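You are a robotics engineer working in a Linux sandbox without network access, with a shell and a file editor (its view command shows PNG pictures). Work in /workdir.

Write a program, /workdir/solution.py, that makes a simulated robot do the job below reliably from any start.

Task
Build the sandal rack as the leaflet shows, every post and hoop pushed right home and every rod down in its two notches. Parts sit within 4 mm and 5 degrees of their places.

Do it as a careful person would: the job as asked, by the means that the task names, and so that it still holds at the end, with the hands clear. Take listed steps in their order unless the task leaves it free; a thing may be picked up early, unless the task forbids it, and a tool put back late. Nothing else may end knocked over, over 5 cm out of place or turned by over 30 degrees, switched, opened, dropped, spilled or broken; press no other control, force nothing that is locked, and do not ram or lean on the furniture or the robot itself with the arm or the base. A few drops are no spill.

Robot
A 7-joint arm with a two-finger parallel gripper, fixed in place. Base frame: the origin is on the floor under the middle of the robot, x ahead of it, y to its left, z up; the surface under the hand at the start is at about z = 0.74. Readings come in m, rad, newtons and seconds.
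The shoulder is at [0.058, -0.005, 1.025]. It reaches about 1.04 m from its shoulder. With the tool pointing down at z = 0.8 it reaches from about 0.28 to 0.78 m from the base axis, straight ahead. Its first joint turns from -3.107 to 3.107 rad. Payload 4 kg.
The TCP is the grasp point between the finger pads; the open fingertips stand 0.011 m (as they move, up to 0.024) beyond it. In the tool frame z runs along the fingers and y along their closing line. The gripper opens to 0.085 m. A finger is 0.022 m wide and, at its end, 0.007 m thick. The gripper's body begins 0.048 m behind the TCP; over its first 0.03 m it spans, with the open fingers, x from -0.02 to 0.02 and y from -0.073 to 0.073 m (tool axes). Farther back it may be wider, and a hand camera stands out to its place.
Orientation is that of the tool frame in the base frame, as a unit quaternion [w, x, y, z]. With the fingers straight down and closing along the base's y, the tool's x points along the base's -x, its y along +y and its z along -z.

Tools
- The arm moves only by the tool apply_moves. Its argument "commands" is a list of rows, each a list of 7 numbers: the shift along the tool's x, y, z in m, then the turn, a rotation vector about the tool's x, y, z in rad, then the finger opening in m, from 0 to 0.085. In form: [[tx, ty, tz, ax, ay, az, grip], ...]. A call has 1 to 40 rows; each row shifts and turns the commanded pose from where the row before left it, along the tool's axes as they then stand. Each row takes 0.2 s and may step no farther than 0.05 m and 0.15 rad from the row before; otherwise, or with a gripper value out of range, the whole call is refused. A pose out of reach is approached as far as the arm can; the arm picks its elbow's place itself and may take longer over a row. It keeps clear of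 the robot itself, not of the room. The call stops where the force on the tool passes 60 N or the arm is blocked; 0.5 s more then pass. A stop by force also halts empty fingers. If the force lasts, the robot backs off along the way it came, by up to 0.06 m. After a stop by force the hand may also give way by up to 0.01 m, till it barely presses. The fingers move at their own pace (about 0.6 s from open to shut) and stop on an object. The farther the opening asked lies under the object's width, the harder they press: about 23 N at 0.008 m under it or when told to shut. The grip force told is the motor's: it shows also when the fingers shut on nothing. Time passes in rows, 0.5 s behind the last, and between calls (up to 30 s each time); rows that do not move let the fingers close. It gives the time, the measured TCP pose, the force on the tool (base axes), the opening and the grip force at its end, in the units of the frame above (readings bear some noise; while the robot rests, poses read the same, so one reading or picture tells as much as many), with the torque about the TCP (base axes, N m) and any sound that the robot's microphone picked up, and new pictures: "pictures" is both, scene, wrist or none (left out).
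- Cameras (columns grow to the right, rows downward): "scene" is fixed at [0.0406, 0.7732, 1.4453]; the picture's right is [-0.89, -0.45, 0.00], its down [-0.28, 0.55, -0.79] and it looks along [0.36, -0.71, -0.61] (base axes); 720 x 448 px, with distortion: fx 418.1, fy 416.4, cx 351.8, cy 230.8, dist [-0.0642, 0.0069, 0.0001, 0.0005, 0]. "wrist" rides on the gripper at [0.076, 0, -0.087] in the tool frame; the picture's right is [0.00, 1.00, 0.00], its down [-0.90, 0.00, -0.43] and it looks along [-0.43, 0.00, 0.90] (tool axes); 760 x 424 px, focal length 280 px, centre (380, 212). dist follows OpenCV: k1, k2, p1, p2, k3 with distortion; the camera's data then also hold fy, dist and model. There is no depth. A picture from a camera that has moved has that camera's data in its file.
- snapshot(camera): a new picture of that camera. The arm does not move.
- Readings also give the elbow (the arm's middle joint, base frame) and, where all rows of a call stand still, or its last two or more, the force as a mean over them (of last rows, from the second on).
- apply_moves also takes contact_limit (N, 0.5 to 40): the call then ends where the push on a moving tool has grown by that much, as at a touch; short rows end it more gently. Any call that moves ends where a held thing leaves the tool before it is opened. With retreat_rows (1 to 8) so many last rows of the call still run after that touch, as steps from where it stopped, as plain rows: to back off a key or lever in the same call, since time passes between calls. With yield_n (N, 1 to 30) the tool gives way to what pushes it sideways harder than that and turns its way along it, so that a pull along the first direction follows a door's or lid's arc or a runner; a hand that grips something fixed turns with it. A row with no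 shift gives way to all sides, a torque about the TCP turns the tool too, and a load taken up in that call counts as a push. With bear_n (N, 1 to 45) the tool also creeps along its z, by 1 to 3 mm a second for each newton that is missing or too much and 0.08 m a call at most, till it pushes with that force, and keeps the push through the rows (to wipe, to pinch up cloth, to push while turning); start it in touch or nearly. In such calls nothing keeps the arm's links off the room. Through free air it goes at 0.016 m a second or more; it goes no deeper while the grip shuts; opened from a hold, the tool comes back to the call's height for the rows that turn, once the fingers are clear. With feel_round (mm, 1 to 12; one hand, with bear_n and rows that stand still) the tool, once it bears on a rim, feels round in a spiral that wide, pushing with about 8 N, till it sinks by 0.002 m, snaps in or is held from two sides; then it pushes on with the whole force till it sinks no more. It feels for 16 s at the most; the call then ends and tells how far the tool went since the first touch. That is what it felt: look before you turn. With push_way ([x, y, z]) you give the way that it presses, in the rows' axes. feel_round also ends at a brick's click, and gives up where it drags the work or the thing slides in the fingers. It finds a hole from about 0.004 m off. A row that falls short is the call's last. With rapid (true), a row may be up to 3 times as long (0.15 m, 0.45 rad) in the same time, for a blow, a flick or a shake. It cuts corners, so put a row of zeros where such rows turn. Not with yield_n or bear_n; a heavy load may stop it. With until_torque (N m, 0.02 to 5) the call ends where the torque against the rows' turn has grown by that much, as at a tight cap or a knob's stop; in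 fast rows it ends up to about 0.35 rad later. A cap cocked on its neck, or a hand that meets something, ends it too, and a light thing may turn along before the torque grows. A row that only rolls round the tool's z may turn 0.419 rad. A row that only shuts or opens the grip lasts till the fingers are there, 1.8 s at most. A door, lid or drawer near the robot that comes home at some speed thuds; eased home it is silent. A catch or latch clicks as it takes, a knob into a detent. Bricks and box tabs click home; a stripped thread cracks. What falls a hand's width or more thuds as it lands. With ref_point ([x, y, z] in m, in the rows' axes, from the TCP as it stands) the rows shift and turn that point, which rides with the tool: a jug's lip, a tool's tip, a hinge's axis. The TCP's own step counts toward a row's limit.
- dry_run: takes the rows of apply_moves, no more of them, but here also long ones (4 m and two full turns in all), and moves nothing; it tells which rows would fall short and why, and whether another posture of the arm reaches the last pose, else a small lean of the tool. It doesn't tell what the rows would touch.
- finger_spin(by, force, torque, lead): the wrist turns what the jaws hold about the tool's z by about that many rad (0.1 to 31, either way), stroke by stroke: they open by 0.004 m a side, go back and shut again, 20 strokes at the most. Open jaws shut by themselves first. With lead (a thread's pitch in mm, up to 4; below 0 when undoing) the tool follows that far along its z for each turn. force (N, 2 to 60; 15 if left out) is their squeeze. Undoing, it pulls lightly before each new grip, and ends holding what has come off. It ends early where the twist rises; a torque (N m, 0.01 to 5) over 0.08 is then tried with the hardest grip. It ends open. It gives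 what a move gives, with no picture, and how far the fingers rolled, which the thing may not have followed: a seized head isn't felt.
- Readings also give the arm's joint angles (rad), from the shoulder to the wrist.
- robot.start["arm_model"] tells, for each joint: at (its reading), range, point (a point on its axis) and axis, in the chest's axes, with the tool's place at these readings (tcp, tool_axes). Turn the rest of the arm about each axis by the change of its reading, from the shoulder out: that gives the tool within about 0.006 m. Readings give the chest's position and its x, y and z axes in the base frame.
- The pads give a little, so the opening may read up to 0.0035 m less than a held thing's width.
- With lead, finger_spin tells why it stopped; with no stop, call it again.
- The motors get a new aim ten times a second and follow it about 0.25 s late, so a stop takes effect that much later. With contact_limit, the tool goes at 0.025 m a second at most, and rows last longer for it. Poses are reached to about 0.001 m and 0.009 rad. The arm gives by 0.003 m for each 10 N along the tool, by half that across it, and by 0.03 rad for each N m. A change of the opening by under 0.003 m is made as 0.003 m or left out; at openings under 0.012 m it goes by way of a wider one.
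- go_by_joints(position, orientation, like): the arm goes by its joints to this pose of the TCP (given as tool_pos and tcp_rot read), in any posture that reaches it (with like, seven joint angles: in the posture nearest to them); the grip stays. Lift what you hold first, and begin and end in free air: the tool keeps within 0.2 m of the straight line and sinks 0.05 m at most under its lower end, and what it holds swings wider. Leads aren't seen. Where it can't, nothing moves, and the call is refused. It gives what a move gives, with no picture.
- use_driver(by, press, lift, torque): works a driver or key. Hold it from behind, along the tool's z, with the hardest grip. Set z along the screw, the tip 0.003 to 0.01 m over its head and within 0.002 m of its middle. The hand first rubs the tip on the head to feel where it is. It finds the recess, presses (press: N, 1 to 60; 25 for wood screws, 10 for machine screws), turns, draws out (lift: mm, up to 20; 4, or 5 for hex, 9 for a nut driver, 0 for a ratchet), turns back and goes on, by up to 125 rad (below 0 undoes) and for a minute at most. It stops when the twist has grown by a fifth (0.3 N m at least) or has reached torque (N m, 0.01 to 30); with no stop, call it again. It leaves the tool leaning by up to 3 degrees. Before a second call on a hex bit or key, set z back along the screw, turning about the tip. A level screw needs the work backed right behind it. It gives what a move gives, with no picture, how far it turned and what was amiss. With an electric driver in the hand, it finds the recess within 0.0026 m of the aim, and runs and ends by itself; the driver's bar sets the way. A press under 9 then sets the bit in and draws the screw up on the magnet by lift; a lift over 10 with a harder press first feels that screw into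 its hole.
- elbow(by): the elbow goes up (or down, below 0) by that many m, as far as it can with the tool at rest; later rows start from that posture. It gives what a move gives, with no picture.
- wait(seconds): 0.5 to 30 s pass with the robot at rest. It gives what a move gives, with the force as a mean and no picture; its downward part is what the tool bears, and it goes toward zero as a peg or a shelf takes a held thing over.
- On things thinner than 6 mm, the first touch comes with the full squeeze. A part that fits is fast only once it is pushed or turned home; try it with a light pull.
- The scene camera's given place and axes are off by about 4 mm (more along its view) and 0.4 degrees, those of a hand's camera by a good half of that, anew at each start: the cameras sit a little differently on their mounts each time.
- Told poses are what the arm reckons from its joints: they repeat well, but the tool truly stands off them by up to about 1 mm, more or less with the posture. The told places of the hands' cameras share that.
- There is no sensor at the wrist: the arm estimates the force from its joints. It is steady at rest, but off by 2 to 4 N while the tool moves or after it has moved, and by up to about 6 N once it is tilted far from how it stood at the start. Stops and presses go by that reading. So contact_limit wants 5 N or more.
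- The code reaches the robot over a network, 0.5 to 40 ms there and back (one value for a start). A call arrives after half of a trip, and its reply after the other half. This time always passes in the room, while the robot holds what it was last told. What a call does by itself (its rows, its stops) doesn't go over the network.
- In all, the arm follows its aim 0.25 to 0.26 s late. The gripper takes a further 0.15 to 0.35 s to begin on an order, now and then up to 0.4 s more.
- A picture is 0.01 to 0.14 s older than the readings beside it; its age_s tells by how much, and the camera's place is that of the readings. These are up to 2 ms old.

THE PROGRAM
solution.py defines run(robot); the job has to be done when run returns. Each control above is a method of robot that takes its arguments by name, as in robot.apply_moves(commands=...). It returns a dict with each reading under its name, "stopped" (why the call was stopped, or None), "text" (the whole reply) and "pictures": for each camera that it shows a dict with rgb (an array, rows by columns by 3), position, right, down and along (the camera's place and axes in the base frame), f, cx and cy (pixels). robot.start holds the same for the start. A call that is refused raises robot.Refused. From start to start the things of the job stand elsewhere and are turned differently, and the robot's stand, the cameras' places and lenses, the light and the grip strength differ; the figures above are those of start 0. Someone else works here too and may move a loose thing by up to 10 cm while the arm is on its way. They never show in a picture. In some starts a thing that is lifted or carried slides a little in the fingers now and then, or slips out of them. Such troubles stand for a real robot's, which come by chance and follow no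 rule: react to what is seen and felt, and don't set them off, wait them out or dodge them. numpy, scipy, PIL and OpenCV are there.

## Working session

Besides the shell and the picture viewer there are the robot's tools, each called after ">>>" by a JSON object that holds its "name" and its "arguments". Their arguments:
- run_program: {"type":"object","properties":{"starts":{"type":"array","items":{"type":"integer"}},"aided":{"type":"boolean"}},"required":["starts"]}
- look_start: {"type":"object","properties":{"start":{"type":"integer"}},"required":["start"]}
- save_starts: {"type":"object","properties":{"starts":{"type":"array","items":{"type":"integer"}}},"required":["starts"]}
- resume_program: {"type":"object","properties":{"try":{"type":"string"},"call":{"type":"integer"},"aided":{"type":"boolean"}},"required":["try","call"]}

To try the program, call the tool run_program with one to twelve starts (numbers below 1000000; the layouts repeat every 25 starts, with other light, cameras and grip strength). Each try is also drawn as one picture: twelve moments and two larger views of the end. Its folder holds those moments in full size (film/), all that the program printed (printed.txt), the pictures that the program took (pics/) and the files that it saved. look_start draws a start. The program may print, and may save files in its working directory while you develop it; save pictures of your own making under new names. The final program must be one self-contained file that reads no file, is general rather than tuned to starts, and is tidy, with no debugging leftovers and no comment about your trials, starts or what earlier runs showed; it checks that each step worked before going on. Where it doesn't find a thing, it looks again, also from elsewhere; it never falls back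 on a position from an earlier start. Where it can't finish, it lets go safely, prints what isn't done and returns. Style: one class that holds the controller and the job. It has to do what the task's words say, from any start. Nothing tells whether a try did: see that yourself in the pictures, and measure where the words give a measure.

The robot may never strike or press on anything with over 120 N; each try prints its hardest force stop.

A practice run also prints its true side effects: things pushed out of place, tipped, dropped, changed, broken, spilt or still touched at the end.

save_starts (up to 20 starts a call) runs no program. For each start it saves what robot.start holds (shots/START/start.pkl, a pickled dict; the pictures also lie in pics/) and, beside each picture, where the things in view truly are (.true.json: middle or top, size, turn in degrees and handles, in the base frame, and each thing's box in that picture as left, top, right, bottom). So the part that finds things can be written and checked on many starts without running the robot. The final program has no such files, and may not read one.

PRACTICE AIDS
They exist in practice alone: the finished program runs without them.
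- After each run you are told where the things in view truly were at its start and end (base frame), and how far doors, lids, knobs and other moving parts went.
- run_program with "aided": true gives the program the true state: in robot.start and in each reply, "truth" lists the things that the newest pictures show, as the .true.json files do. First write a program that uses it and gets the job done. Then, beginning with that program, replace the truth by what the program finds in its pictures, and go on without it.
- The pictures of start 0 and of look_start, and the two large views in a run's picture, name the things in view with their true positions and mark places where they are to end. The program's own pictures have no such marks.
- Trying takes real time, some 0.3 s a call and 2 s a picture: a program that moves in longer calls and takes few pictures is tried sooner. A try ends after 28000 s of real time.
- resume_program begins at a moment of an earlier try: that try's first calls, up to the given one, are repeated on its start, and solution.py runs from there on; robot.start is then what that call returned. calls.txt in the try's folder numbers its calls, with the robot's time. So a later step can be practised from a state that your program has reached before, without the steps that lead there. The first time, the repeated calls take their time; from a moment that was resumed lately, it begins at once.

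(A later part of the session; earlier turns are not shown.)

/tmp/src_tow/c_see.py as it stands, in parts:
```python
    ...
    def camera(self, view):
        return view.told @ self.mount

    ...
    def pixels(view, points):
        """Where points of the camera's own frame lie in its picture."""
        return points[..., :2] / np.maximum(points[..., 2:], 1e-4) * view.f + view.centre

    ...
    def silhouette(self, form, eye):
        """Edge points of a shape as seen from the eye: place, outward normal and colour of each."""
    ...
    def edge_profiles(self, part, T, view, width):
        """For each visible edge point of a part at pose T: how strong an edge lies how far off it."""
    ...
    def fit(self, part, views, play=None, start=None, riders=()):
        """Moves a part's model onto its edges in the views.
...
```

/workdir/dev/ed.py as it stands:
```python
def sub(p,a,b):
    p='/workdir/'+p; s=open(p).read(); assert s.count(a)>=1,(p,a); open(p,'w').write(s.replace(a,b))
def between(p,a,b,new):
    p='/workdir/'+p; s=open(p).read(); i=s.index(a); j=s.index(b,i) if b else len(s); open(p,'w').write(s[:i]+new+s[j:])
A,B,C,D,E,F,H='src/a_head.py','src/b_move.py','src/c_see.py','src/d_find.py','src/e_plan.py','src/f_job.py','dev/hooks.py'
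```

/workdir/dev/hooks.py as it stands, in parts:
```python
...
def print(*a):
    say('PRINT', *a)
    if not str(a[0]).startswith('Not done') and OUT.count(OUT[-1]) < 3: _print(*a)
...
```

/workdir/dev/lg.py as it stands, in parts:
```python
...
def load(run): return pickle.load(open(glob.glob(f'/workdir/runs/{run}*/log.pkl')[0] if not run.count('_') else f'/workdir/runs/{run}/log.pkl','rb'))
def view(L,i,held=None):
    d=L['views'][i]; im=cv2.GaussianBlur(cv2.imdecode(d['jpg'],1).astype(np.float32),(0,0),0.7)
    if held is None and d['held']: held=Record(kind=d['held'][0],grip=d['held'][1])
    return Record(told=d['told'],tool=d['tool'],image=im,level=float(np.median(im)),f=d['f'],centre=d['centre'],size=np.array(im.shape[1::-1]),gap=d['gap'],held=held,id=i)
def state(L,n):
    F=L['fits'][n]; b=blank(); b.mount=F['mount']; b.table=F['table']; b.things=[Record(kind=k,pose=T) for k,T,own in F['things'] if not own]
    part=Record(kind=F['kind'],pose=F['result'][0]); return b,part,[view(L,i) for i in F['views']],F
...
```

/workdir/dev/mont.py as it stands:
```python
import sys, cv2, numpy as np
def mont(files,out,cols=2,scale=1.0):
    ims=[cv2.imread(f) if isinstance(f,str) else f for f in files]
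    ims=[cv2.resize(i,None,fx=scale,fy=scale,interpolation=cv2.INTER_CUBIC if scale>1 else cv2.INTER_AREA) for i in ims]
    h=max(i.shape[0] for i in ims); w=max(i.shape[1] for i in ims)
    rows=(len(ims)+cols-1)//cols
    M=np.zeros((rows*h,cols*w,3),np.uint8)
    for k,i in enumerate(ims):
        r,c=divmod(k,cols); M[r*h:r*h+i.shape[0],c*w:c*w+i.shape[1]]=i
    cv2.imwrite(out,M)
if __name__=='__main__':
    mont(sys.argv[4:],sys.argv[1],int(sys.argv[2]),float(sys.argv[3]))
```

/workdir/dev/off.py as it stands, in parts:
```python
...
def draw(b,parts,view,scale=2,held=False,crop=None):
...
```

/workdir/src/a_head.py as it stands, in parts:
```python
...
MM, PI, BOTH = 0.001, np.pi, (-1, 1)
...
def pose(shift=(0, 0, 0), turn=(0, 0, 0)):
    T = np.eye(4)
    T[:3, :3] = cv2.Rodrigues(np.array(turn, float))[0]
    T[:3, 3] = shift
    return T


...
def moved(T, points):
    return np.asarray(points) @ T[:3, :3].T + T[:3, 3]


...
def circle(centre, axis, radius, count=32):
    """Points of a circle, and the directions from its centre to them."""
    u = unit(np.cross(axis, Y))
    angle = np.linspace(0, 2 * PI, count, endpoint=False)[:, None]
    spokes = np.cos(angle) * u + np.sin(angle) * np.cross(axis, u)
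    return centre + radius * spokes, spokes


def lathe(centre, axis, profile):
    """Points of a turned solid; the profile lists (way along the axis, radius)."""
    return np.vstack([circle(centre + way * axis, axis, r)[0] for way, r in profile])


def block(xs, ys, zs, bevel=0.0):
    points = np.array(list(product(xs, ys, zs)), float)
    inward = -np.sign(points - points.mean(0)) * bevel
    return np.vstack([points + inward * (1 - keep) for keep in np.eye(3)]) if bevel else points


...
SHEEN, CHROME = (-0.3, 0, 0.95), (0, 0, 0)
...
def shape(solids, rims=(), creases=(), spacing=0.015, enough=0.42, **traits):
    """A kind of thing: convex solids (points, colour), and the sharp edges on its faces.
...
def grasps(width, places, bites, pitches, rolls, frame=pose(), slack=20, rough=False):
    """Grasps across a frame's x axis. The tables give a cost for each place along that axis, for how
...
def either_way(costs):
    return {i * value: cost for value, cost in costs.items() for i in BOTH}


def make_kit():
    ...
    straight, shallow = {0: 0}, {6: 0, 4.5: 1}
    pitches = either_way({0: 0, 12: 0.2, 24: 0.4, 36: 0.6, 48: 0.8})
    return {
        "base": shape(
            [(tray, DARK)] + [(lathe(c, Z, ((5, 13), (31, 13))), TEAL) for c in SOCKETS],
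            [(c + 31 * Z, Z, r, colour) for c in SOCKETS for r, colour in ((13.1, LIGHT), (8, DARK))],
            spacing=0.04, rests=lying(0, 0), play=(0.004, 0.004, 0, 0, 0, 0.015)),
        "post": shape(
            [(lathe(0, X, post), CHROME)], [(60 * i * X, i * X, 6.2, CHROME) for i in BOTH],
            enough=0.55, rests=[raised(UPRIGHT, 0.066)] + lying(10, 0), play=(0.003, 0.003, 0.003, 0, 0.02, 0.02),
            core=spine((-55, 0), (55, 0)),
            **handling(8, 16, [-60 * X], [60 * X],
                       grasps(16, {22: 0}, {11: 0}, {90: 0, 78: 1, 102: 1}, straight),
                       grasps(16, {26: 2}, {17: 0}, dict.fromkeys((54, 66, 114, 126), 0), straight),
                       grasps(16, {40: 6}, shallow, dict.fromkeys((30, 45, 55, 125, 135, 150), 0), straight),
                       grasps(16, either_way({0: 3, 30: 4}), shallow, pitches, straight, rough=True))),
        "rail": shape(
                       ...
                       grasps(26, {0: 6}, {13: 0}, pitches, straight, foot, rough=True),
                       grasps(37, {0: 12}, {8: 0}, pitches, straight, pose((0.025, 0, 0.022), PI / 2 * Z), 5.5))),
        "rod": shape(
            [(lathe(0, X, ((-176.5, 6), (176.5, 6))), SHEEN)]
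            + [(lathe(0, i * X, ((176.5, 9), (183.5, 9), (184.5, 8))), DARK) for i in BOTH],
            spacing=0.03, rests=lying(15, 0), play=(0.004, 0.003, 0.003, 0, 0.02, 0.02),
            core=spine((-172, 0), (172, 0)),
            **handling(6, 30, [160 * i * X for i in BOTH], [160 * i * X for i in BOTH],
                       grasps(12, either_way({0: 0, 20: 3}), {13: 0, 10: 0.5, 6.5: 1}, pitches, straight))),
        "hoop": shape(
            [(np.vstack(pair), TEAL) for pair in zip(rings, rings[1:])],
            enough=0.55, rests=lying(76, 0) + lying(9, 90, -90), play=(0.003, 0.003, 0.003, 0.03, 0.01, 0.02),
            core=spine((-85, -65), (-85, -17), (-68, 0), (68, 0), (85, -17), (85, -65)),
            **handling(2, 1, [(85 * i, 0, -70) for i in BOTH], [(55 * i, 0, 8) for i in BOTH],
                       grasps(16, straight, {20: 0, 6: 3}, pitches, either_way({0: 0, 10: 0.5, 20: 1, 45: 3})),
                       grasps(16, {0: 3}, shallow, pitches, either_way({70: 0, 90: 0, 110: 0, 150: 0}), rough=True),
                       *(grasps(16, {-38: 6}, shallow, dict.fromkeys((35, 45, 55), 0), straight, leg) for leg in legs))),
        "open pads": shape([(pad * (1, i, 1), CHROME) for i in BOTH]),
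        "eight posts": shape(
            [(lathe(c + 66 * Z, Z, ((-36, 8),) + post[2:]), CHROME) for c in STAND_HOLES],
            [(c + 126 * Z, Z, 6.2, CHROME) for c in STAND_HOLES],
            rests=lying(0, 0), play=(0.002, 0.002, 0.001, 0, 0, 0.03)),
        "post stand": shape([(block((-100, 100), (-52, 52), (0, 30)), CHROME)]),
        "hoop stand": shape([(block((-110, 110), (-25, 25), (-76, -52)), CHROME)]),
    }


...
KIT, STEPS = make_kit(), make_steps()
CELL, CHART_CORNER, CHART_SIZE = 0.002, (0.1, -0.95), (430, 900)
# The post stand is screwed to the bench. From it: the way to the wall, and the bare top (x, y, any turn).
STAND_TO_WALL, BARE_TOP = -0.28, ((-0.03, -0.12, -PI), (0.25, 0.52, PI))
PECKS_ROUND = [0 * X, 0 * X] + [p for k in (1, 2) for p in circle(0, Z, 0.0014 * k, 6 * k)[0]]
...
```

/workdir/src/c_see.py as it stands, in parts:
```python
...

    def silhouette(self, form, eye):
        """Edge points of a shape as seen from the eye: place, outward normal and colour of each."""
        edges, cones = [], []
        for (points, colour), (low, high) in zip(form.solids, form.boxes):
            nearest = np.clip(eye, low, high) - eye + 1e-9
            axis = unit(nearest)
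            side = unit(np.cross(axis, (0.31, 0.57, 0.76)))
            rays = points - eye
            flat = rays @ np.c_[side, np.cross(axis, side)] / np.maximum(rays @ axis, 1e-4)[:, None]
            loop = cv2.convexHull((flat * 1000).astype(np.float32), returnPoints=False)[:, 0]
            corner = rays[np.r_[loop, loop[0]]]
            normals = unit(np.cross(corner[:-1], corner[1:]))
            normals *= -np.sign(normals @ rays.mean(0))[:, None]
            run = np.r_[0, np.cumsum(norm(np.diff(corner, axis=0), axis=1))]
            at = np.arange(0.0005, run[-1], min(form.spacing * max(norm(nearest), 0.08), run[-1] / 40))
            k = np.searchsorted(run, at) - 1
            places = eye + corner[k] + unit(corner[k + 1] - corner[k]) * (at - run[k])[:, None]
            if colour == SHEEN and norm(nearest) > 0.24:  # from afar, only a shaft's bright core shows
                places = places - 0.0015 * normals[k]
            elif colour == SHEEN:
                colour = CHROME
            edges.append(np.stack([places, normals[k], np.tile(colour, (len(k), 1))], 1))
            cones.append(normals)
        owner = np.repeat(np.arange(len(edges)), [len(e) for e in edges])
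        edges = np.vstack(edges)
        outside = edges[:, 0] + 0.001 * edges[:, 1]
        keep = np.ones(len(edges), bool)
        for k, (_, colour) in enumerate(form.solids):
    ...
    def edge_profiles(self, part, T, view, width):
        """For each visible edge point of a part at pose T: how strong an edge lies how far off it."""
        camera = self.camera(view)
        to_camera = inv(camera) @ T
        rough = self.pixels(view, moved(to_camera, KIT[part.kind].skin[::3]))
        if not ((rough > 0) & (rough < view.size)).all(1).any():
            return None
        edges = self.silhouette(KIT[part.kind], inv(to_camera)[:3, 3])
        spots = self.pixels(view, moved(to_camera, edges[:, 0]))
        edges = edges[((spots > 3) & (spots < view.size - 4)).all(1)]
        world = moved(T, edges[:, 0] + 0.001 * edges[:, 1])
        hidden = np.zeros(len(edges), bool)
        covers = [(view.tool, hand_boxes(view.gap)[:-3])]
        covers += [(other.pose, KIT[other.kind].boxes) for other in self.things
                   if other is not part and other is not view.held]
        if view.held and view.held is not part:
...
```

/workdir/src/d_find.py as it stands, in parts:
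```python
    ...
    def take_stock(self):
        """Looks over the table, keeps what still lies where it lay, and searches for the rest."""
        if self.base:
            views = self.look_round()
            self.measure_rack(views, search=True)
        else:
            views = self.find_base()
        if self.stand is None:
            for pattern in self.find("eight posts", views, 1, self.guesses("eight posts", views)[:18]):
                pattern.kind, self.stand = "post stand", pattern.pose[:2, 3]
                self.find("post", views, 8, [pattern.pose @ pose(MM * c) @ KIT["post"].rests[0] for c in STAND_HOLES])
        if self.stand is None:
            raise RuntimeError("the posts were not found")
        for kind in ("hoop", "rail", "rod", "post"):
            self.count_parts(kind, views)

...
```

View /workdir/pics/a.png

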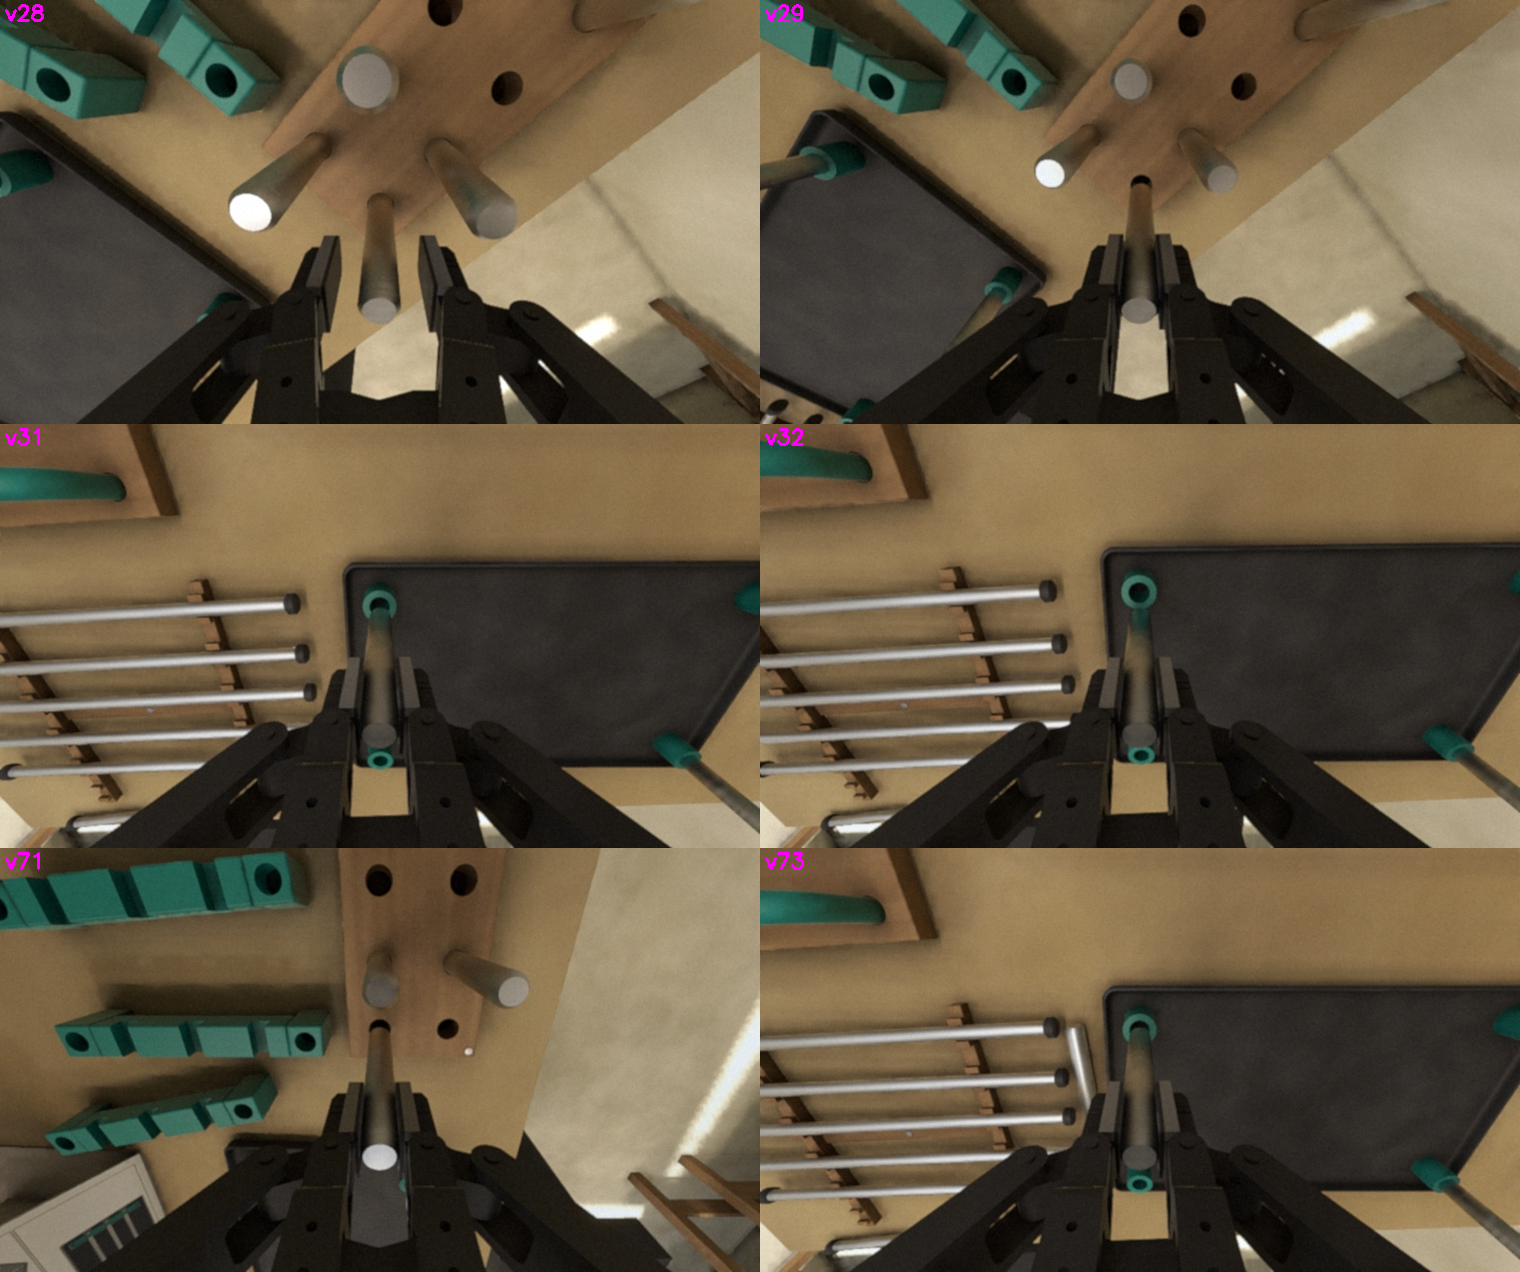

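```bash
cd /workdir/dev; cat off.py; cat > t24.py <<'E'
from lg import *
L=load('018_start11'); ims=[]
for i in (28,29,30,31,32,40,55,71,72,73):
    b,p,V,F=state(L,33); v=view(L,i)
    im=cv2.imdecode(L['views'][i]['jpg'],1)[:,:,::-1]
    im=cv2.resize(im[140:340,340:420],None,fx=4,fy=4,interpolation=cv2.INTER_CUBIC).copy()
    if v.held:
        T=inv(b.camera(v))@v.tool@v.held.grip
        for w,r in((-60,6.2),(60,6.2)):
            for q in b.pixels(v,moved(T,circle(w*MM*X,X,r*MM,16)[0])): cv2.circle(im,tuple(((q-(340,140)+.5)*4).astype(int)),1,(0,0,255),-1)
    cv2.putText(im,str(i),(5,20),0,.7,(255,0,255),2); ims.append(im)
mont(ims,'/workdir/pics/a.png',5)
E
python3 t24.py
```

```text
import sys,pickle,time,json
sys.path.insert(0,'/workdir/dev')
from mont import mont
import glob
exec(''.join(open(f).read() for f in sorted(glob.glob('/workdir/src/[a-y]_*.py'))))
np.set_printoptions(suppress=True,precision=2,linewidth=170)
CAMT=np.eye(4); CAMT[:3,3]=[0.0757,0,-0.0872]; CAMT[:3,:3]=Rotation.from_matrix(np.array([[0,1,0],[-0.9027,0,-0.4303],[-0.4303,0,0.9027]]).T).as_matrix()
def mkview(w,gap=0.085,held=None):
    T=np.eye(4); T[:3,:3]=Rotation.from_matrix(np.array([w['right'],w['down'],w['along']]).T).as_matrix(); T[:3,3]=w['position']
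    im=cv2.GaussianBlur(w['rgb'].astype(np.float32),(0,0),0.7)
    return Record(told=T,tool=T@inv(CAMT),image=im,level=float(np.median(im)),f=w['f'],centre=np.array([w['cx'],w['cy']])-0.5,size=np.array(im.shape[1::-1]),gap=gap,held=held)
def blank():
    b=RackBuilder.__new__(RackBuilder); b.mount=np.eye(4); b.things=[]; b.held=None; b.random=np.random.default_rng(0); b.table=0.74; b.stand=np.array((.36,-.47)); b.last_seen={}; return b
def draw(b,parts,view,scale=2,held=False,crop=None):
    im=cv2.resize(np.clip(view.image*min(2,120/view.level),0,255).astype(np.uint8)[:,:,::-1],None,fx=scale,fy=scale,interpolation=cv2.INTER_CUBIC); A=[]
    for part,T in parts:
        e=b.edge_profiles(part,view.tool@T if held else T,view,3)
        if not e: continue
        o,w=b.nearest_edges(e.strength); A.append(e.spots)
        for s,oo,ww in zip(e.spots,o,w): cv2.circle(im,tuple(np.round((s+0.5)*scale-0.5).astype(int).tolist()),1,(0,255,255) if ww>0.25 and abs(oo)<1 else (0,0,255),-1)
    if crop and A:
        c=(np.vstack(A).mean(0)*scale).astype(int); x=np.clip(c[0]-crop[0]//2,0,im.shape[1]-crop[0]); y=np.clip(c[1]-crop[1]//2,0,im.shape[0]-crop[1]); im=im[y:y+crop[1],x:x+crop[0]]
    return im
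def truepose(t):
    k={'rack base':'base','short post':'post','side rail':'rail','shelf rod':'rod','end hoop':'hoop'}[t['name']]
    c=np.array(t['centre'],float); yaw=np.radians(t['yaw']+(90 if k in('rail','hoop') else 0))
    if k=='base': c[2]=0.74
    if k=='hoop': c[2]=t['foot_top_z'][1]-0.008
    return k,(pose(c)@UPRIGHT if k=='post' else pose(c,(0,0,yaw)))
```

View /workdir/pics/a.png

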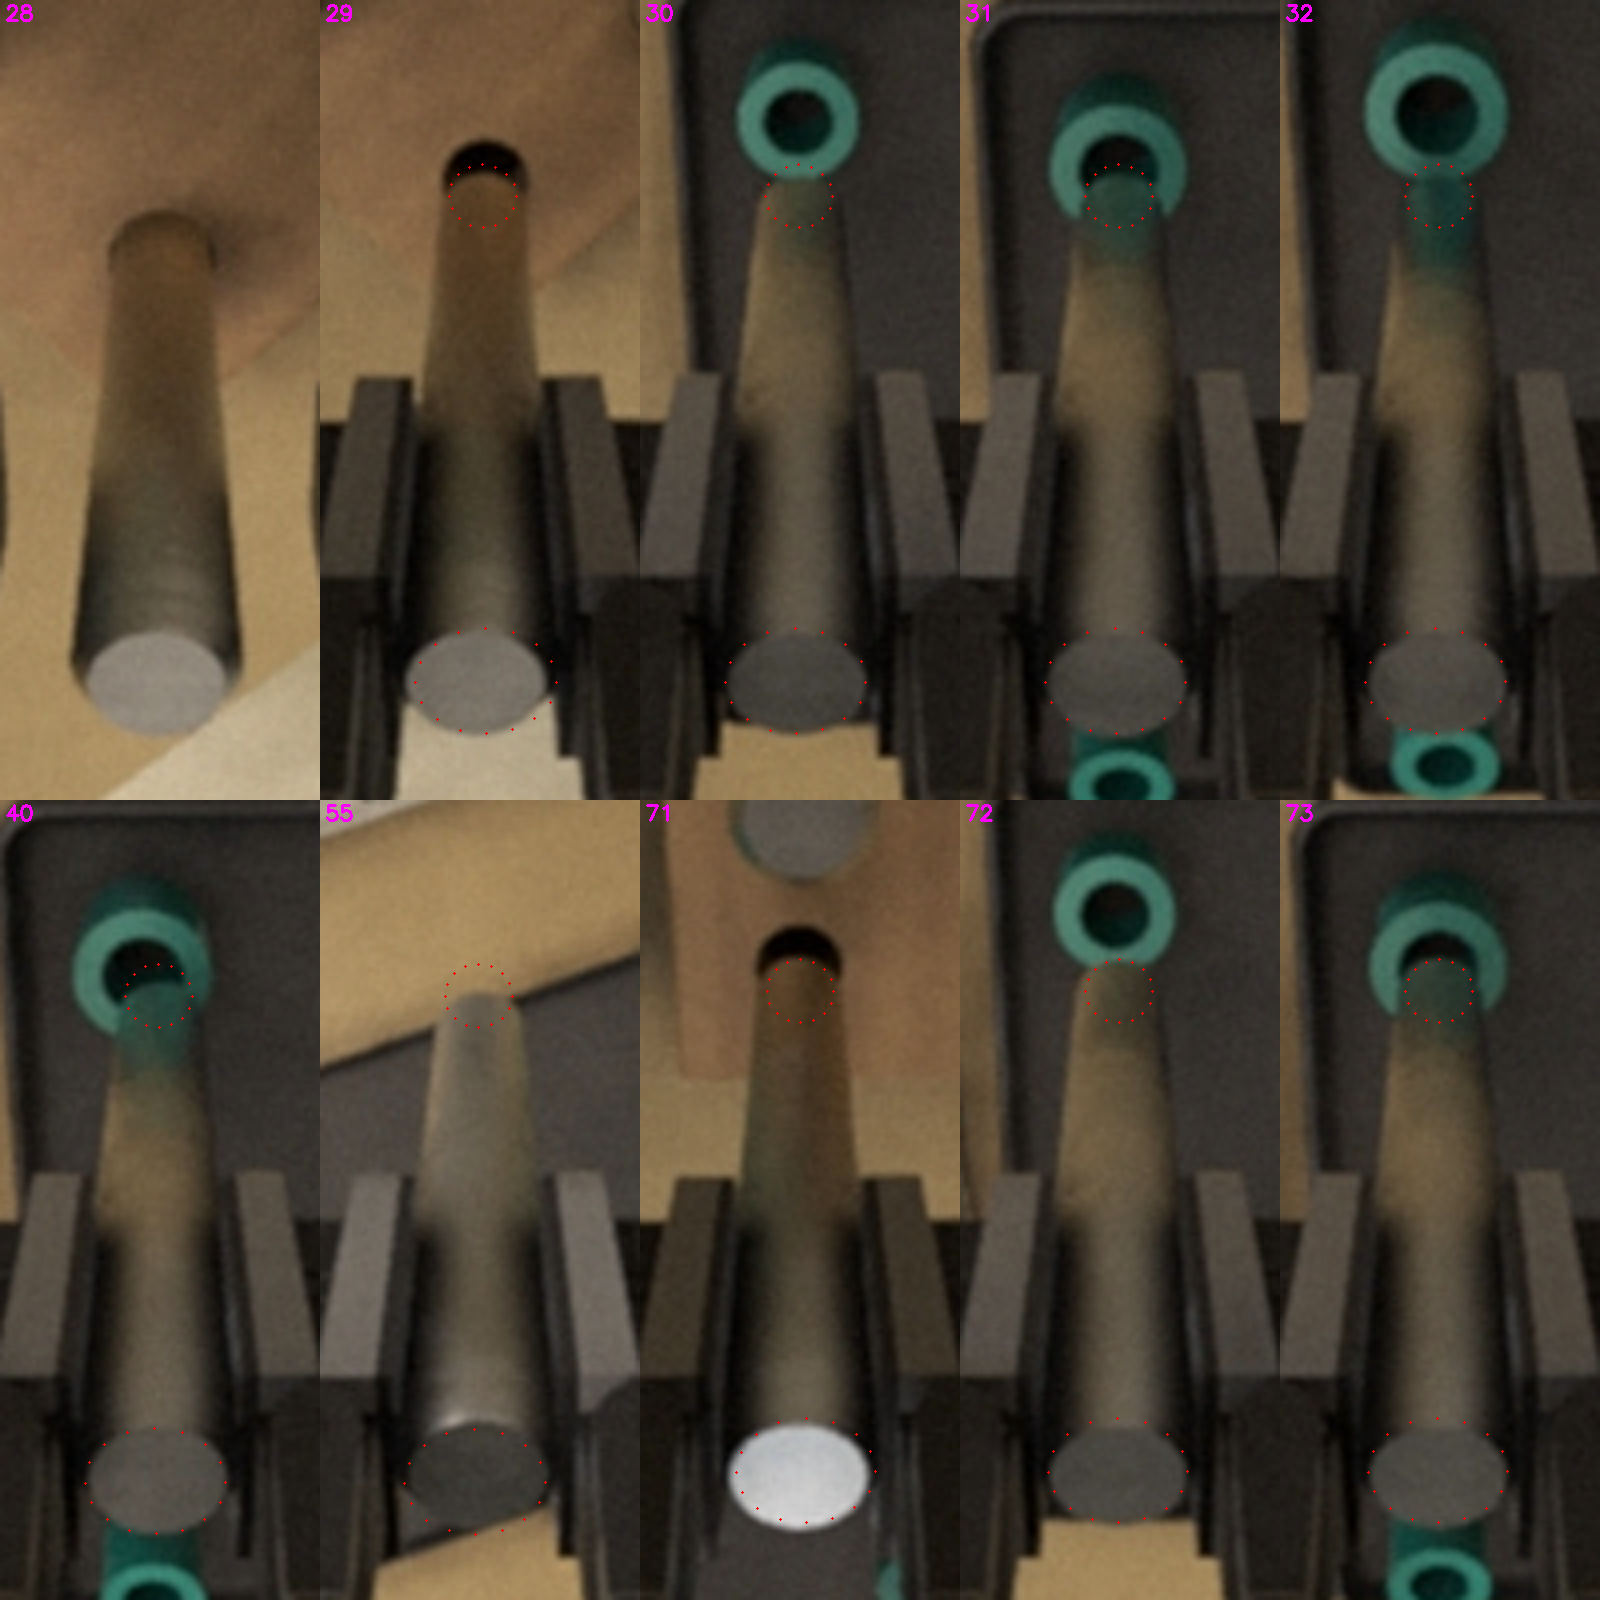

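```bash
cd /workdir/dev
cat > t25.py <<'E'
from lg import *
KIT['ends']=shape([(lathe(0,X,((-60,6.2),(-56,7.1))),CHROME)],[(60*X,X,6.2,CHROME)],spacing=0.003)
KIT['foot']=shape([(lathe(0,X,((-60,6.2),(-52,8))),CHROME)],spacing=0.003)
for run in sys.argv[1:]:
    L=load(run); b,p,V,F=state(L,20); b.things=[]; prev=-5; line=''
    for i,d in enumerate(L['views']):
        if not(d['held'] and d['held'][0]=='post'): continue
        if i>prev+1: print(line); line=f'{run} v{i}:'; n=0
        prev=i; n+=1
        if n==1 and L['views'][i+1]['held']: d['held']=L['views'][i+1]['held']
        if n>6: continue
        o=[]
        for kind,play in(('post',(0,0,0,0,.02,0)),('foot',(0,0,0,0,.02,0)),('ends',(0,0,0.002,0,.02,0))):
            b.held=Record(kind=kind,grip=d['held'][1]); v=view(L,i,b.held); m=b.fit(b.held,[v],play)
            e=(moved(m.pose,[-.06*X])-moved(b.held.grip,[-.06*X]))[0]*1e3; o.append(f'{e[0]:4.1f}'+(f'/{e[2]:4.1f}' if kind=='ends' else '')+(f'({m.share:.1f})' if kind!='post' else ''))
        line+=' | '+' '.join(o)
    print(line)
E
python3 t25.py 018_start11 018_start6 018_start12 018_start15 018_start4
```

```text
018_start11 v15: |  2.4  2.6(0.7)  2.5/ 0.2(0.7) |  1.8  1.5(0.6)  1.9/-0.1(0.7) |  2.0  2.0(0.8)  4.8/ 0.3(0.8)
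018_start11 v22: |  1.3  1.2(0.7)  1.3/-0.1(0.8) |  0.6  0.4(0.7)  0.5/-0.3(0.7) |  1.0  1.0(0.7)  1.1/-0.2(0.7)
018_start11 v29: | -0.9 -1.7(0.6) -1.3/-0.3(0.7) | -1.6 -1.7(0.6) -1.6/-0.2(0.5) | -1.6 -1.7(0.6) -1.4/-0.5(0.8) | -1.8 -2.2(0.7) -2.0/-0.3(0.6) | -1.9 -1.9(0.7)  5.2/ 0.0(0.8) | -1.8 -1.9(0.7) -1.8/-0.4(0.7)
018_start11 v71: |  0.8  0.9(0.7)  1.1/-0.6(0.7) |  0.9 -0.1(0.5)  0.0/-0.4(0.5) |  0.8  0.7(0.7)  1.0/-0.6(0.7)
018_start11 v78: | -0.0  0.0(0.6)  0.0/-0.1(0.7) | -1.0 -1.0(0.5) -0.9/-0.4(0.6) | -0.3 -0.3(0.7) -0.1/-0.3(0.8) |  0.3 -1.5(0.5) -1.1/-0.2(0.6)
018_start11 v127: | -0.6 -0.4(0.7) -0.1/-0.9(0.7) | -1.2 -0.9(0.7) -0.6/-1.2(0.7) | -0.7 -0.5(0.6) -0.2/-1.0(0.7)
018_start11 v134: |  0.5  0.8(0.6)  1.1/-0.0(0.5) |  0.3  0.7(0.5)  1.3/-1.0(0.6) |  0.3  0.6(0.5)  1.3/-1.0(0.6)
018_start11 v141: | -0.0  0.4(0.6)  1.0/-0.7(0.6) |  0.1  0.2(0.6)  0.8/-0.8(0.6) |  0.1  0.2(0.6)  0.8/-0.9(0.6)

018_start6 v16: |  0.2  2.9(0.7)  2.8/ 0.3(0.7) |  2.5  2.5(0.6)  2.5/ 0.2(0.7) |  2.8  3.0(0.7)  2.8/ 0.2(0.7)
018_start6 v23: |  1.1  1.4(0.7)  1.2/ 0.4(0.8) |  0.4  1.6(0.6)  1.3/ 0.4(0.7) |  1.0  1.3(0.6)  1.2/ 0.1(0.7)
018_start6 v30: |  1.1  1.4(0.7)  1.3/ 0.4(0.7) |  0.9  0.9(0.6)  1.0/ 0.3(0.6) |  1.1  1.1(0.7)  1.1/ 0.3(0.7)
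018_start6 v37: |  2.2  2.5(0.7)  2.4/ 0.3(0.7)
018_start6 v52: | -0.8  2.0(0.5)  0.2/-1.2(0.2) | -0.9  3.4(0.3)  7.2/-0.6(0.4) | -0.6  0.1(0.3)  6.6/ 0.7(0.6) | -0.2  0.4(0.6)  0.5/-0.5(0.7)
018_start6 v123: |  1.3  1.8(0.7)  1.7/ 0.1(0.7) |  1.0  1.1(0.7)  1.1/-0.0(0.7) |  1.5  1.7(0.7)  1.8/ 0.0(0.7)
018_start6 v130: |  0.3  0.6(0.7)  0.6/ 0.3(0.7) |  0.0  0.3(0.8)  0.1/ 0.4(0.7) |  0.2  0.4(0.7)  0.4/ 0.4(0.7)
018_start6 v137: |  1.0  1.1(0.7)  1.0/ 0.1(0.6)
018_start6 v153: |  1.1  1.6(0.7)  1.4/ 0.5(0.7) |  1.0  1.3(0.6)  0.9/ 0.7(0.7) |  1.2  1.4(0.7)  1.2/ 0.7(0.7)
018_start6 v160: |  0.9  1.0(0.5)  0.8/ 0.0(0.6) |  0.8  1.0(0.6)  0.9/ 0.1(0.7) |  0.9  1.0(0.7)  1.0/ 0.1(0.7)

018_start12 v15: |  2.0  2.3(0.7)  2.1/ 0.6(0.7) |  1.9  1.7(0.6)  1.8/ 0.4(0.5) |  2.1  2.0(0.7)  2.0/ 0.4(0.7)
018_start12 v22: |  3.1  3.4(0.7)  3.4/ 0.3(0.8) |  3.0  3.1(0.7)  3.1/ 0.1(0.6) |  3.1  3.2(0.7)  3.3/ 0.1(0.7) |  0.9  0.1(0.4) -2.1/ 1.0(0.6)
018_start12 v30: |  1.0  1.1(0.7)  1.2/-0.2(0.7) |  0.2  0.3(0.6)  0.4/-0.2(0.6) |  1.0  1.1(0.7)  1.2/-0.2(0.8)
018_start12 v37: | -0.8  2.9(0.7)  2.7/ 0.5(0.7) |  1.1  1.8(0.6)  1.7/ 0.4(0.6) |  0.5  2.5(0.6)  2.3/ 0.4(0.7)
018_start12 v101: |  1.7  2.0(0.7)  1.9/ 0.2(0.7) |  1.8  1.8(0.7)  1.7/ 0.0(0.6) |  1.9  1.8(0.6)  1.8/-0.1(0.7)
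018_start12 v108: |  1.3  1.7(0.7)  1.6/ 0.0(0.7) |  1.3  0.9(0.6)  1.0/-0.1(0.7) |  1.9  1.7(0.6)  1.7/-0.1(0.7)
018_start12 v115: | -0.0  0.1(0.7)  0.5/-1.2(0.6) | -0.6 -0.7(0.6) -0.3/-1.3(0.6) |  5.8  0.2(0.5)  0.6/-1.2(0.6)
018_start12 v122: |  1.5  1.9(0.7)  1.7/ 0.3(0.7) |  1.2  1.1(0.6)  1.0/ 0.2(0.6) |  1.8  2.0(0.6)  2.0/ 0.2(0.6)

018_start15 v15: |  0.3  0.5(0.7)  0.5/-0.4(0.7) | -0.1 -0.2(0.6) -0.1/-0.6(0.7) |  0.4  0.3(0.7)  0.6/-0.5(0.8)
018_start15 v22: |  0.6  1.0(0.7)  1.0/ 0.3(0.7) |  0.3  0.4(0.7)  0.3/ 0.4(0.7) |  0.6  0.9(0.7)  0.8/ 0.3(0.8)
018_start15 v29: |  0.8  1.0(0.7)  0.9/ 0.2(0.7) |  0.2  0.3(0.7)  0.2/ 0.0(0.7) |  0.7  0.7(0.8)  0.7/ 0.1(0.8)
018_start15 v36: |  2.4  2.7(0.7)  2.8/-0.1(0.7) |  2.1  2.4(0.5)  2.5/-0.0(0.6) |  2.2  2.3(0.7)  2.3/ 0.1(0.7)
018_start15 v95: | -0.8 -0.8(0.7) -0.7/-0.5(0.7) | -1.4 -1.4(0.7) -1.2/-0.7(0.7) | -0.9 -0.9(0.7) -0.8/-0.5(0.7)
018_start15 v102: | -0.3 -0.2(0.7) -0.2/-0.3(0.7) | -0.6 -0.6(0.7) -0.5/-0.2(0.7) | -0.3 -0.2(0.7) -0.2/-0.3(0.8)
018_start15 v109: |  0.1  0.1(0.7)  0.2/-0.4(0.7) |  0.1 -0.1(0.6)  0.3/-0.7(0.7) |  0.2  0.4(0.6)  0.5/-0.4(0.7)
018_start15 v116: |  1.5  1.8(0.7)  2.0/-0.9(0.8) |  1.3  1.5(0.6)  1.8/-0.7(0.7) |  1.4  1.6(0.7)  1.9/-0.8(0.7)

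018_start4 v15: |  0.3  0.5(0.7)  0.4/ 0.1(0.7) | -0.2 -0.2(0.6) -0.2/ 0.1(0.6) |  0.4  0.4(0.7)  0.4/ 0.1(0.7)
018_start4 v22: |  2.3  2.7(0.7)  2.7/-0.1(0.7) |  2.0  2.1(0.6)  2.2/-0.2(0.7) |  2.3  2.4(0.7)  2.4/-0.1(0.6)
018_start4 v29: |  1.0  1.2(0.7)  1.3/-0.4(0.7) |  0.8  0.6(0.5)  0.7/-0.2(0.6) |  1.2  1.2(0.7)  1.3/-0.3(0.7)
018_start4 v36: |  1.3  1.6(0.7)  1.6/-0.3(0.7) |  0.8  0.8(0.5)  0.9/-0.4(0.6) |  1.2  1.3(0.8)  1.3/-0.4(0.7)
018_start4 v84: |  0.3  0.5(0.7)  0.7/-0.2(0.7) |  0.0 -0.2(0.6)  0.0/-0.2(0.7) |  0.2  0.4(0.7)  0.5/-0.2(0.7)
018_start4 v91: |  0.8  1.0(0.8)  1.1/ 0.1(0.7) |  0.4  0.6(0.7)  0.5/ 0.1(0.7) |  0.7  0.9(0.7)  0.9/ 0.1(0.7)
018_start4 v98: |  0.5  0.7(0.7)  0.7/ 0.3(0.7) |  0.7  0.7(0.6)  0.8/ 0.3(0.7) |  0.9  1.0(0.7)  0.9/ 0.0(0.7)
018_start4 v105: | -0.0 -0.0(0.8)  0.2/-0.4(0.7) | -0.0 -0.1(0.7)  0.1/-0.4(0.6) |  0.2  0.3(0.7)  0.4/-0.4(0.7)
```

```bash
cd /workdir; grep -B4 -h "left the tool" runs/01[1-8]_start*/trace.txt | grep "STOP\|probe" | cut -c1-200 | sed 's/the commanded pose is now the measured one//; s/the held thing left the tool;//' | grep -B1 STOP | cut -c1-150; for s in 6 12; do grep "SLOT\|PRINT\|find\|plan" runs/018_start$s/trace.txt | grep -B1 -A4 "slipped\|askew" | cut -c1-160; done
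```

```text
    probe 120 8 left [-0.4  0.2  0.2] z 771.5 F [0.4, 0.4, 0.8]  gap 0.0317
    STOP 122 stopped in row 8:   [ 0.4  0.7 -0.4  1.8  0.4  0.7  0.5] [0.4085, 0.2918, 0.7984] [1.4, -0.5, -1.4] 0.0
--
    probe 120 30 left [ 1.2  0.1 -0.4] z 810.9 F [0.4, -0.9, -2.6]  gap 0.0117
    STOP 121 stopped in row 6:   [ 0.3  0.4 -0.6  1.7  0.3  1.1  0.5] [0.3753, 0.2785, 0.9531] [0.2, 0.9, -1.6] 0.0
    probe 71 30 left [ 0.1 -0.3  0.7] z 892.2 F [-0.5, -0.6, -2.0]  gap 0.016
    STOP 72 stopped in row 20:   [-0.1  0.5 -0.2  1.3  0.1  1.4 -0.2] [0.5735, 0.0166, 1.0148] [-2.1, 0.6, 0.0] 0.0
    probe 165 20 left [-0.2 -0.3  0.2] z 885.1 F [0.9, -1.8, -1.6]  gap 0.016
    STOP 170 stopped in row 9:   [-0.1  0.  -0.2  1.6 -0.   1.1  0. ] [0.5076, 0.0459, 1.1603] [2.0, -2.0, 0.1] 0.0
    probe 88 8 left [-0.9 -1.3  0.2] z 782.6 F [1.0, -1.2, -1.5]  gap 0.0464
    STOP 90 stopped in row 9:   [-0.6  1.   0.2  1.1 -0.3  0.9  0.4] [0.5968, -0.4303, 0.821] [0.6, -0.7, -1.9] 0.0
    probe 287 30 left [1.  0.6 0.1] z 820.9 F [1.7, -1.3, -1.0]  gap 0.0258
    STOP 288 stopped in row 5:   [-0.9  1.2  0.2  0.4 -0.9  1.  -2.1] [0.6927, -0.614, 0.9495] [2.0, -1.5, 0.1] 0.0
    probe 70 30 left [ 0.  -0.9 -0.7] z 892.1 F [0.0, 0.6, -1.6]  gap 0.016
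    STOP 71 stopped in row 16:   [-0.3  0.3 -0.   1.6  0.   1.2 -0.1] [0.4539, -0.089, 1.0168] [-0.2, -0.1, -0.1] 0.0
    probe 113 8 left [ 1.  -0.1  0.3] z 781.6 F [-0.3, 0.5, 1.3]  gap 0.0464
    STOP 115 stopped in row 10:   [-0.7  1.   0.1  0.9 -0.1  1.2  0.6] [0.558, -0.4273, 0.8209] [-0.7, 0.4, -1.5] 0.0
    probe 253 30 left [-1.  -0.3 -0.5] z 892.1 F [-0.3, -0.1, -1.1]  gap 0.016
    STOP 254 stopped in row 15:   [-0.5  0.6  0.1  0.7 -0.1  1.8  0.4] [0.5278, -0.2891, 1.1377] [-1.5, -0.8, 0.4] 0.0
    plan [ 332.9 -394.6  806.8] g 0  0.016 cost 0.0 tilt 1 [0.  0.9 0.2]
PRINT Setback: a post slipped out of the fingers.
  find post 1 [[440, -139, 806, 0.92, 486.0]] views 38
SLOT 3 post call 83 view 50 t 267.1
    plan [ 440.3 -139.3  805.9] g 0  0.016 cost 0.0 tilt 0 [-0.   0.7  0.2]
SLOT 4 rail call 110 view 58 t 345.1
    plan [ 557.3 -426.9  762.7] g 0  0.026000000000000002 cost 0.1 tilt 0 [ 0.   1.1 -0.6]
PRINT Setback: a rail slipped out of the fingers.
  find rail 1 [[564, -426, 762, 0.93, 2192.0]] views 61
  find rod 1 [[407, 340, 757, 0.68, 309.0]] views 61
SLOT 4 rail call 134 view 79 t 464.7
    plan [ 564.1 -425.5  762.3] g 0  0.026000000000000002 cost 0.1 tilt 0 [-0.   1.1 -0.5]
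--
    plan [ 386.9 -445.   806.7] g 0  0.016 cost 0.0 tilt 0 [ 0.   1.  -0.5]
PRINT Setback: a post slipped out of the fingers.
  find post 1 [[505, -328, 801, 0.86, 547.0]] views 138
SLOT 11 post call 268 view 151 t 851.8
    plan [ 332.7 -445.5  806.7] g 0  0.016 cost 0.0 tilt 1 [-0.   0.9  0.2]
SLOT 12 post call 283 view 158 t 919.1
    plan [ 601.3 -432.7  762.1] g 0.2  0.026000000000000002 cost 0.8 tilt 12 [ 0.1  0.8 -0.3]
PRINT Setback: a rail slipped out of the fingers.
  find rail 1 [[606, -424, 762, 0.89, 1850.0]] views 45
SLOT 4 rail call 102 view 57 t 327.5
    plan [ 605.7 -424.3  761.8] g 0.2  0.026000000000000002 cost 0.8 tilt 12 [ 0.   0.8 -0.3]
SLOT 5 rail call 120 view 67 t 402.1
--
    plan [ 712.2 -617.2  761.6] g 0.8  0.026000000000000002 cost 6.6 tilt 48 [0.9 0.8 1.8]
PRINT Setback: a rail sat askew in the fingers.
SLOT 14 rail call 281 view 149 t 888.8
    plan [ 712.2 -617.7  761.8] g 0.8  0.026000000000000002 cost 9.7 tilt 48 [0.9 0.8 1.8]
PRINT Setback: a rail slipped out of the fingers.
  find rail 1 [[711, -620, 762, 0.92, 1057.0]] views 152
SLOT 14 rail call 305 view 165 t 979.3
    plan [ 710.9 -620.2  761.8] g 0.8  0.026000000000000002 cost 6.6 tilt 48 [0.9 0.8 1.8]
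SLOT 15 rod call 323 view 175 t 1064.5
```

```bash
cd /workdir/dev; cp -r ../src /tmp/src_v3; cat > tt.py <<'E'
from ed import *
# kit
sub(A,'''[(lathe(0, X, post), CHROME)], [(60''','''[(lathe(0, X, post), SHEEN)], [(60''')
sub(A,'''grasps(12, either_way({0: 0, 20: 3}), {13: 0, 10: 0.5, 6.5: 1}, pitches, straight))),''',
 '''grasps(12, either_way({0: 0, 15: 2, 30: 4}), {13: 0, 10: 0.5, 6.5: 1}, pitches, straight))),''')
sub(A,'''        "eight posts": shape(''','''        "post foot": shape([(lathe(0, X, ((-60, 7.2), (-52, 8))), CHROME)], spacing=0.003),
        "eight posts": shape(''')
sub(A,'''        "hoop stand": shape(''','''        "rod cradle": shape([(block((-65, 205), (y - 8, y + 8), (0, 20)), CHROME) for y in (710, 910)]),
        "bump": shape([(block((-8, 8), (-5, 5), (-6, 0)), CHROME)]),
        "hoop stand": shape(''')
sub(A,'''# The post stand is screwed to the bench. From it: the way to the wall, and the bare top (x, y, any turn).
STAND_TO_WALL, BARE_TOP = -0.28, ((-0.03, -0.12, -PI), (0.25, 0.52, PI))''',
'''# The post stand is screwed to the bench. From it: the wall's y, the whole top, and its bare part (x, y, any turn).
WALL, BENCH_TOP, BARE_TOP = -0.28, ((-0.12, -0.28), (0.59, 1.07)), ((-0.03, -0.12, -PI), (0.25, 0.52, PI))''')
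sub(E,'STAND_TO_WALL','WALL')
sub(C,'''    def silhouette(self, form, eye):
        """Edge points of a shape as seen from the eye: place, outward normal and colour of each."""''',
'''    def silhouette(self, form, eye, level):
        """Edge points of a shape as seen from the eye: place, outward normal and colour of each.

        Of a chrome shaft that lies level, only the bright core shows from afar.
        """''')
sub(C,'''            if colour == SHEEN and norm(nearest) > 0.24:  # from afar, only a shaft's bright core shows
                places = places - 0.0015 * normals[k]
            elif colour == SHEEN:''','''            if colour == SHEEN and level and norm(nearest) > 0.24:
                places = places - high[1] / 4 * normals[k]
            elif colour == SHEEN:''')
sub(C,"inv(to_camera)[:3, 3])","inv(to_camera)[:3, 3], abs(T[2, 0]) < 0.5)")
E
python3 tt.py; cat > t26.py <<'E'
from lg import *
import re
for run,n,T0 in (('018_start11',184,None),('018_start11',199,None),('018_start11',217,None)):
    L=load(run); b,p,V,F=state(L,n); print(run,n,F['result'][1],p.pose[:3,3]*1e3)
    if n==217: V=[view(L,i) for i in range(168,180)]
    for col in (CHROME,SHEEN):
        KIT['post'].solids[0]=(KIT['post'].solids[0][0],col)
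        m=b.fit(p,V); m=b.fit(p,V,start=m.pose); print(col,m.pose[:3,3]*1e3,m.pose[:3,0],round(m.share,2),m.hits,m.evidence)
    if n==184:
        ims=[draw(b,[(p,m.pose)],v,3,crop=(500,400)) for v in V if b.edge_profiles(p,m.pose,v,3)]
        st=[t for t in b.things if t.kind=='post stand'][0].pose[:2,3]; cr=Record(kind='rod cradle',pose=pose((*st,b.table)))
        ims+=[draw(b,[(cr,cr.pose)],v,2,crop=(500,400)) for v in [view(L,i) for i in (1,2)]]
mont(ims,'/workdir/pics/a.png',3)
E
python3 t26.py
```

```text
018_start11 184 0.6374501992031872 [431.35  48.63 751.46]
(0, 0, 0) [430.07  48.45 751.08] [ 1.    0.04 -0.01] 0.67 41 25
(-0.3, 0, 0.95) [431.71  42.31 750.86] [ 1.    0.02 -0.01] 0.5 29 4
018_start11 199 0.5798165137614679 [433.21  48.9  751.84]
(0, 0, 0) [433.02  48.93 751.9 ] [ 1.    0.04 -0.01] 0.58 79 24
(-0.3, 0, 0.95) [428.55  43.17 753.65] [ 1.    0.03 -0.01] 0.47 60 -5
018_start11 217 0.0 [170.3  -10.56 740.66]
(0, 0, 0) [172.93 -10.9  742.96] [0.   1.   0.01] 0.88 129 112
(-0.3, 0, 0.95) [158.5  -10.33 745.18] [0.   1.   0.01] 0.45 62 -15
```

View /workdir/pics/a.png

```text
read_image /workdir/pics/a.png failed: ret.returncode=1, ret.stderr=b'convert: the picture is 4560x1696 pixels; each side may be at most 4096\n'
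```

```bash
cd /workdir/dev; cat > t26.py <<'E'
from lg import *
L=load('018_start11'); b,p,V,F=state(L,76); b.things=[t for t in b.things if not(t.kind=='post' and t.pose[2,3]<.77)]
p=Record(kind='post',pose=pose((.431,.043,.748),np.radians(2)*Z)); ims=[]
for i in list(range(57,69))+[72,73,75]:
    v=view(L,i); e=b.edge_profiles(p,p.pose,v,3)
    if e and len(e.place)>20:
        im=draw(b,[(p,p.pose)],v,3,crop=(400,400)).copy(); d=norm(v.told[:3,3]-p.pose[:3,3]); cv2.putText(im,f'{i} d={d:.2f}',(5,20),0,.7,(255,0,255),2); ims.append(im)
st=[t for t in b.things if t.kind=='post stand'][0].pose[:2,3]; cr=Record(kind='rod cradle',pose=pose((*st,b.table)))
im=draw(b,[(cr,cr.pose)],view(L,73),2); ims+=[im[250:650,200:600]]
im=draw(b,[(cr,cr.pose)],view(L,1),1); ims+=[im[:400,150:550]]
mont(ims,'/workdir/pics/a.png',4)
E
python3 t26.py
```

```text
(no output)
```

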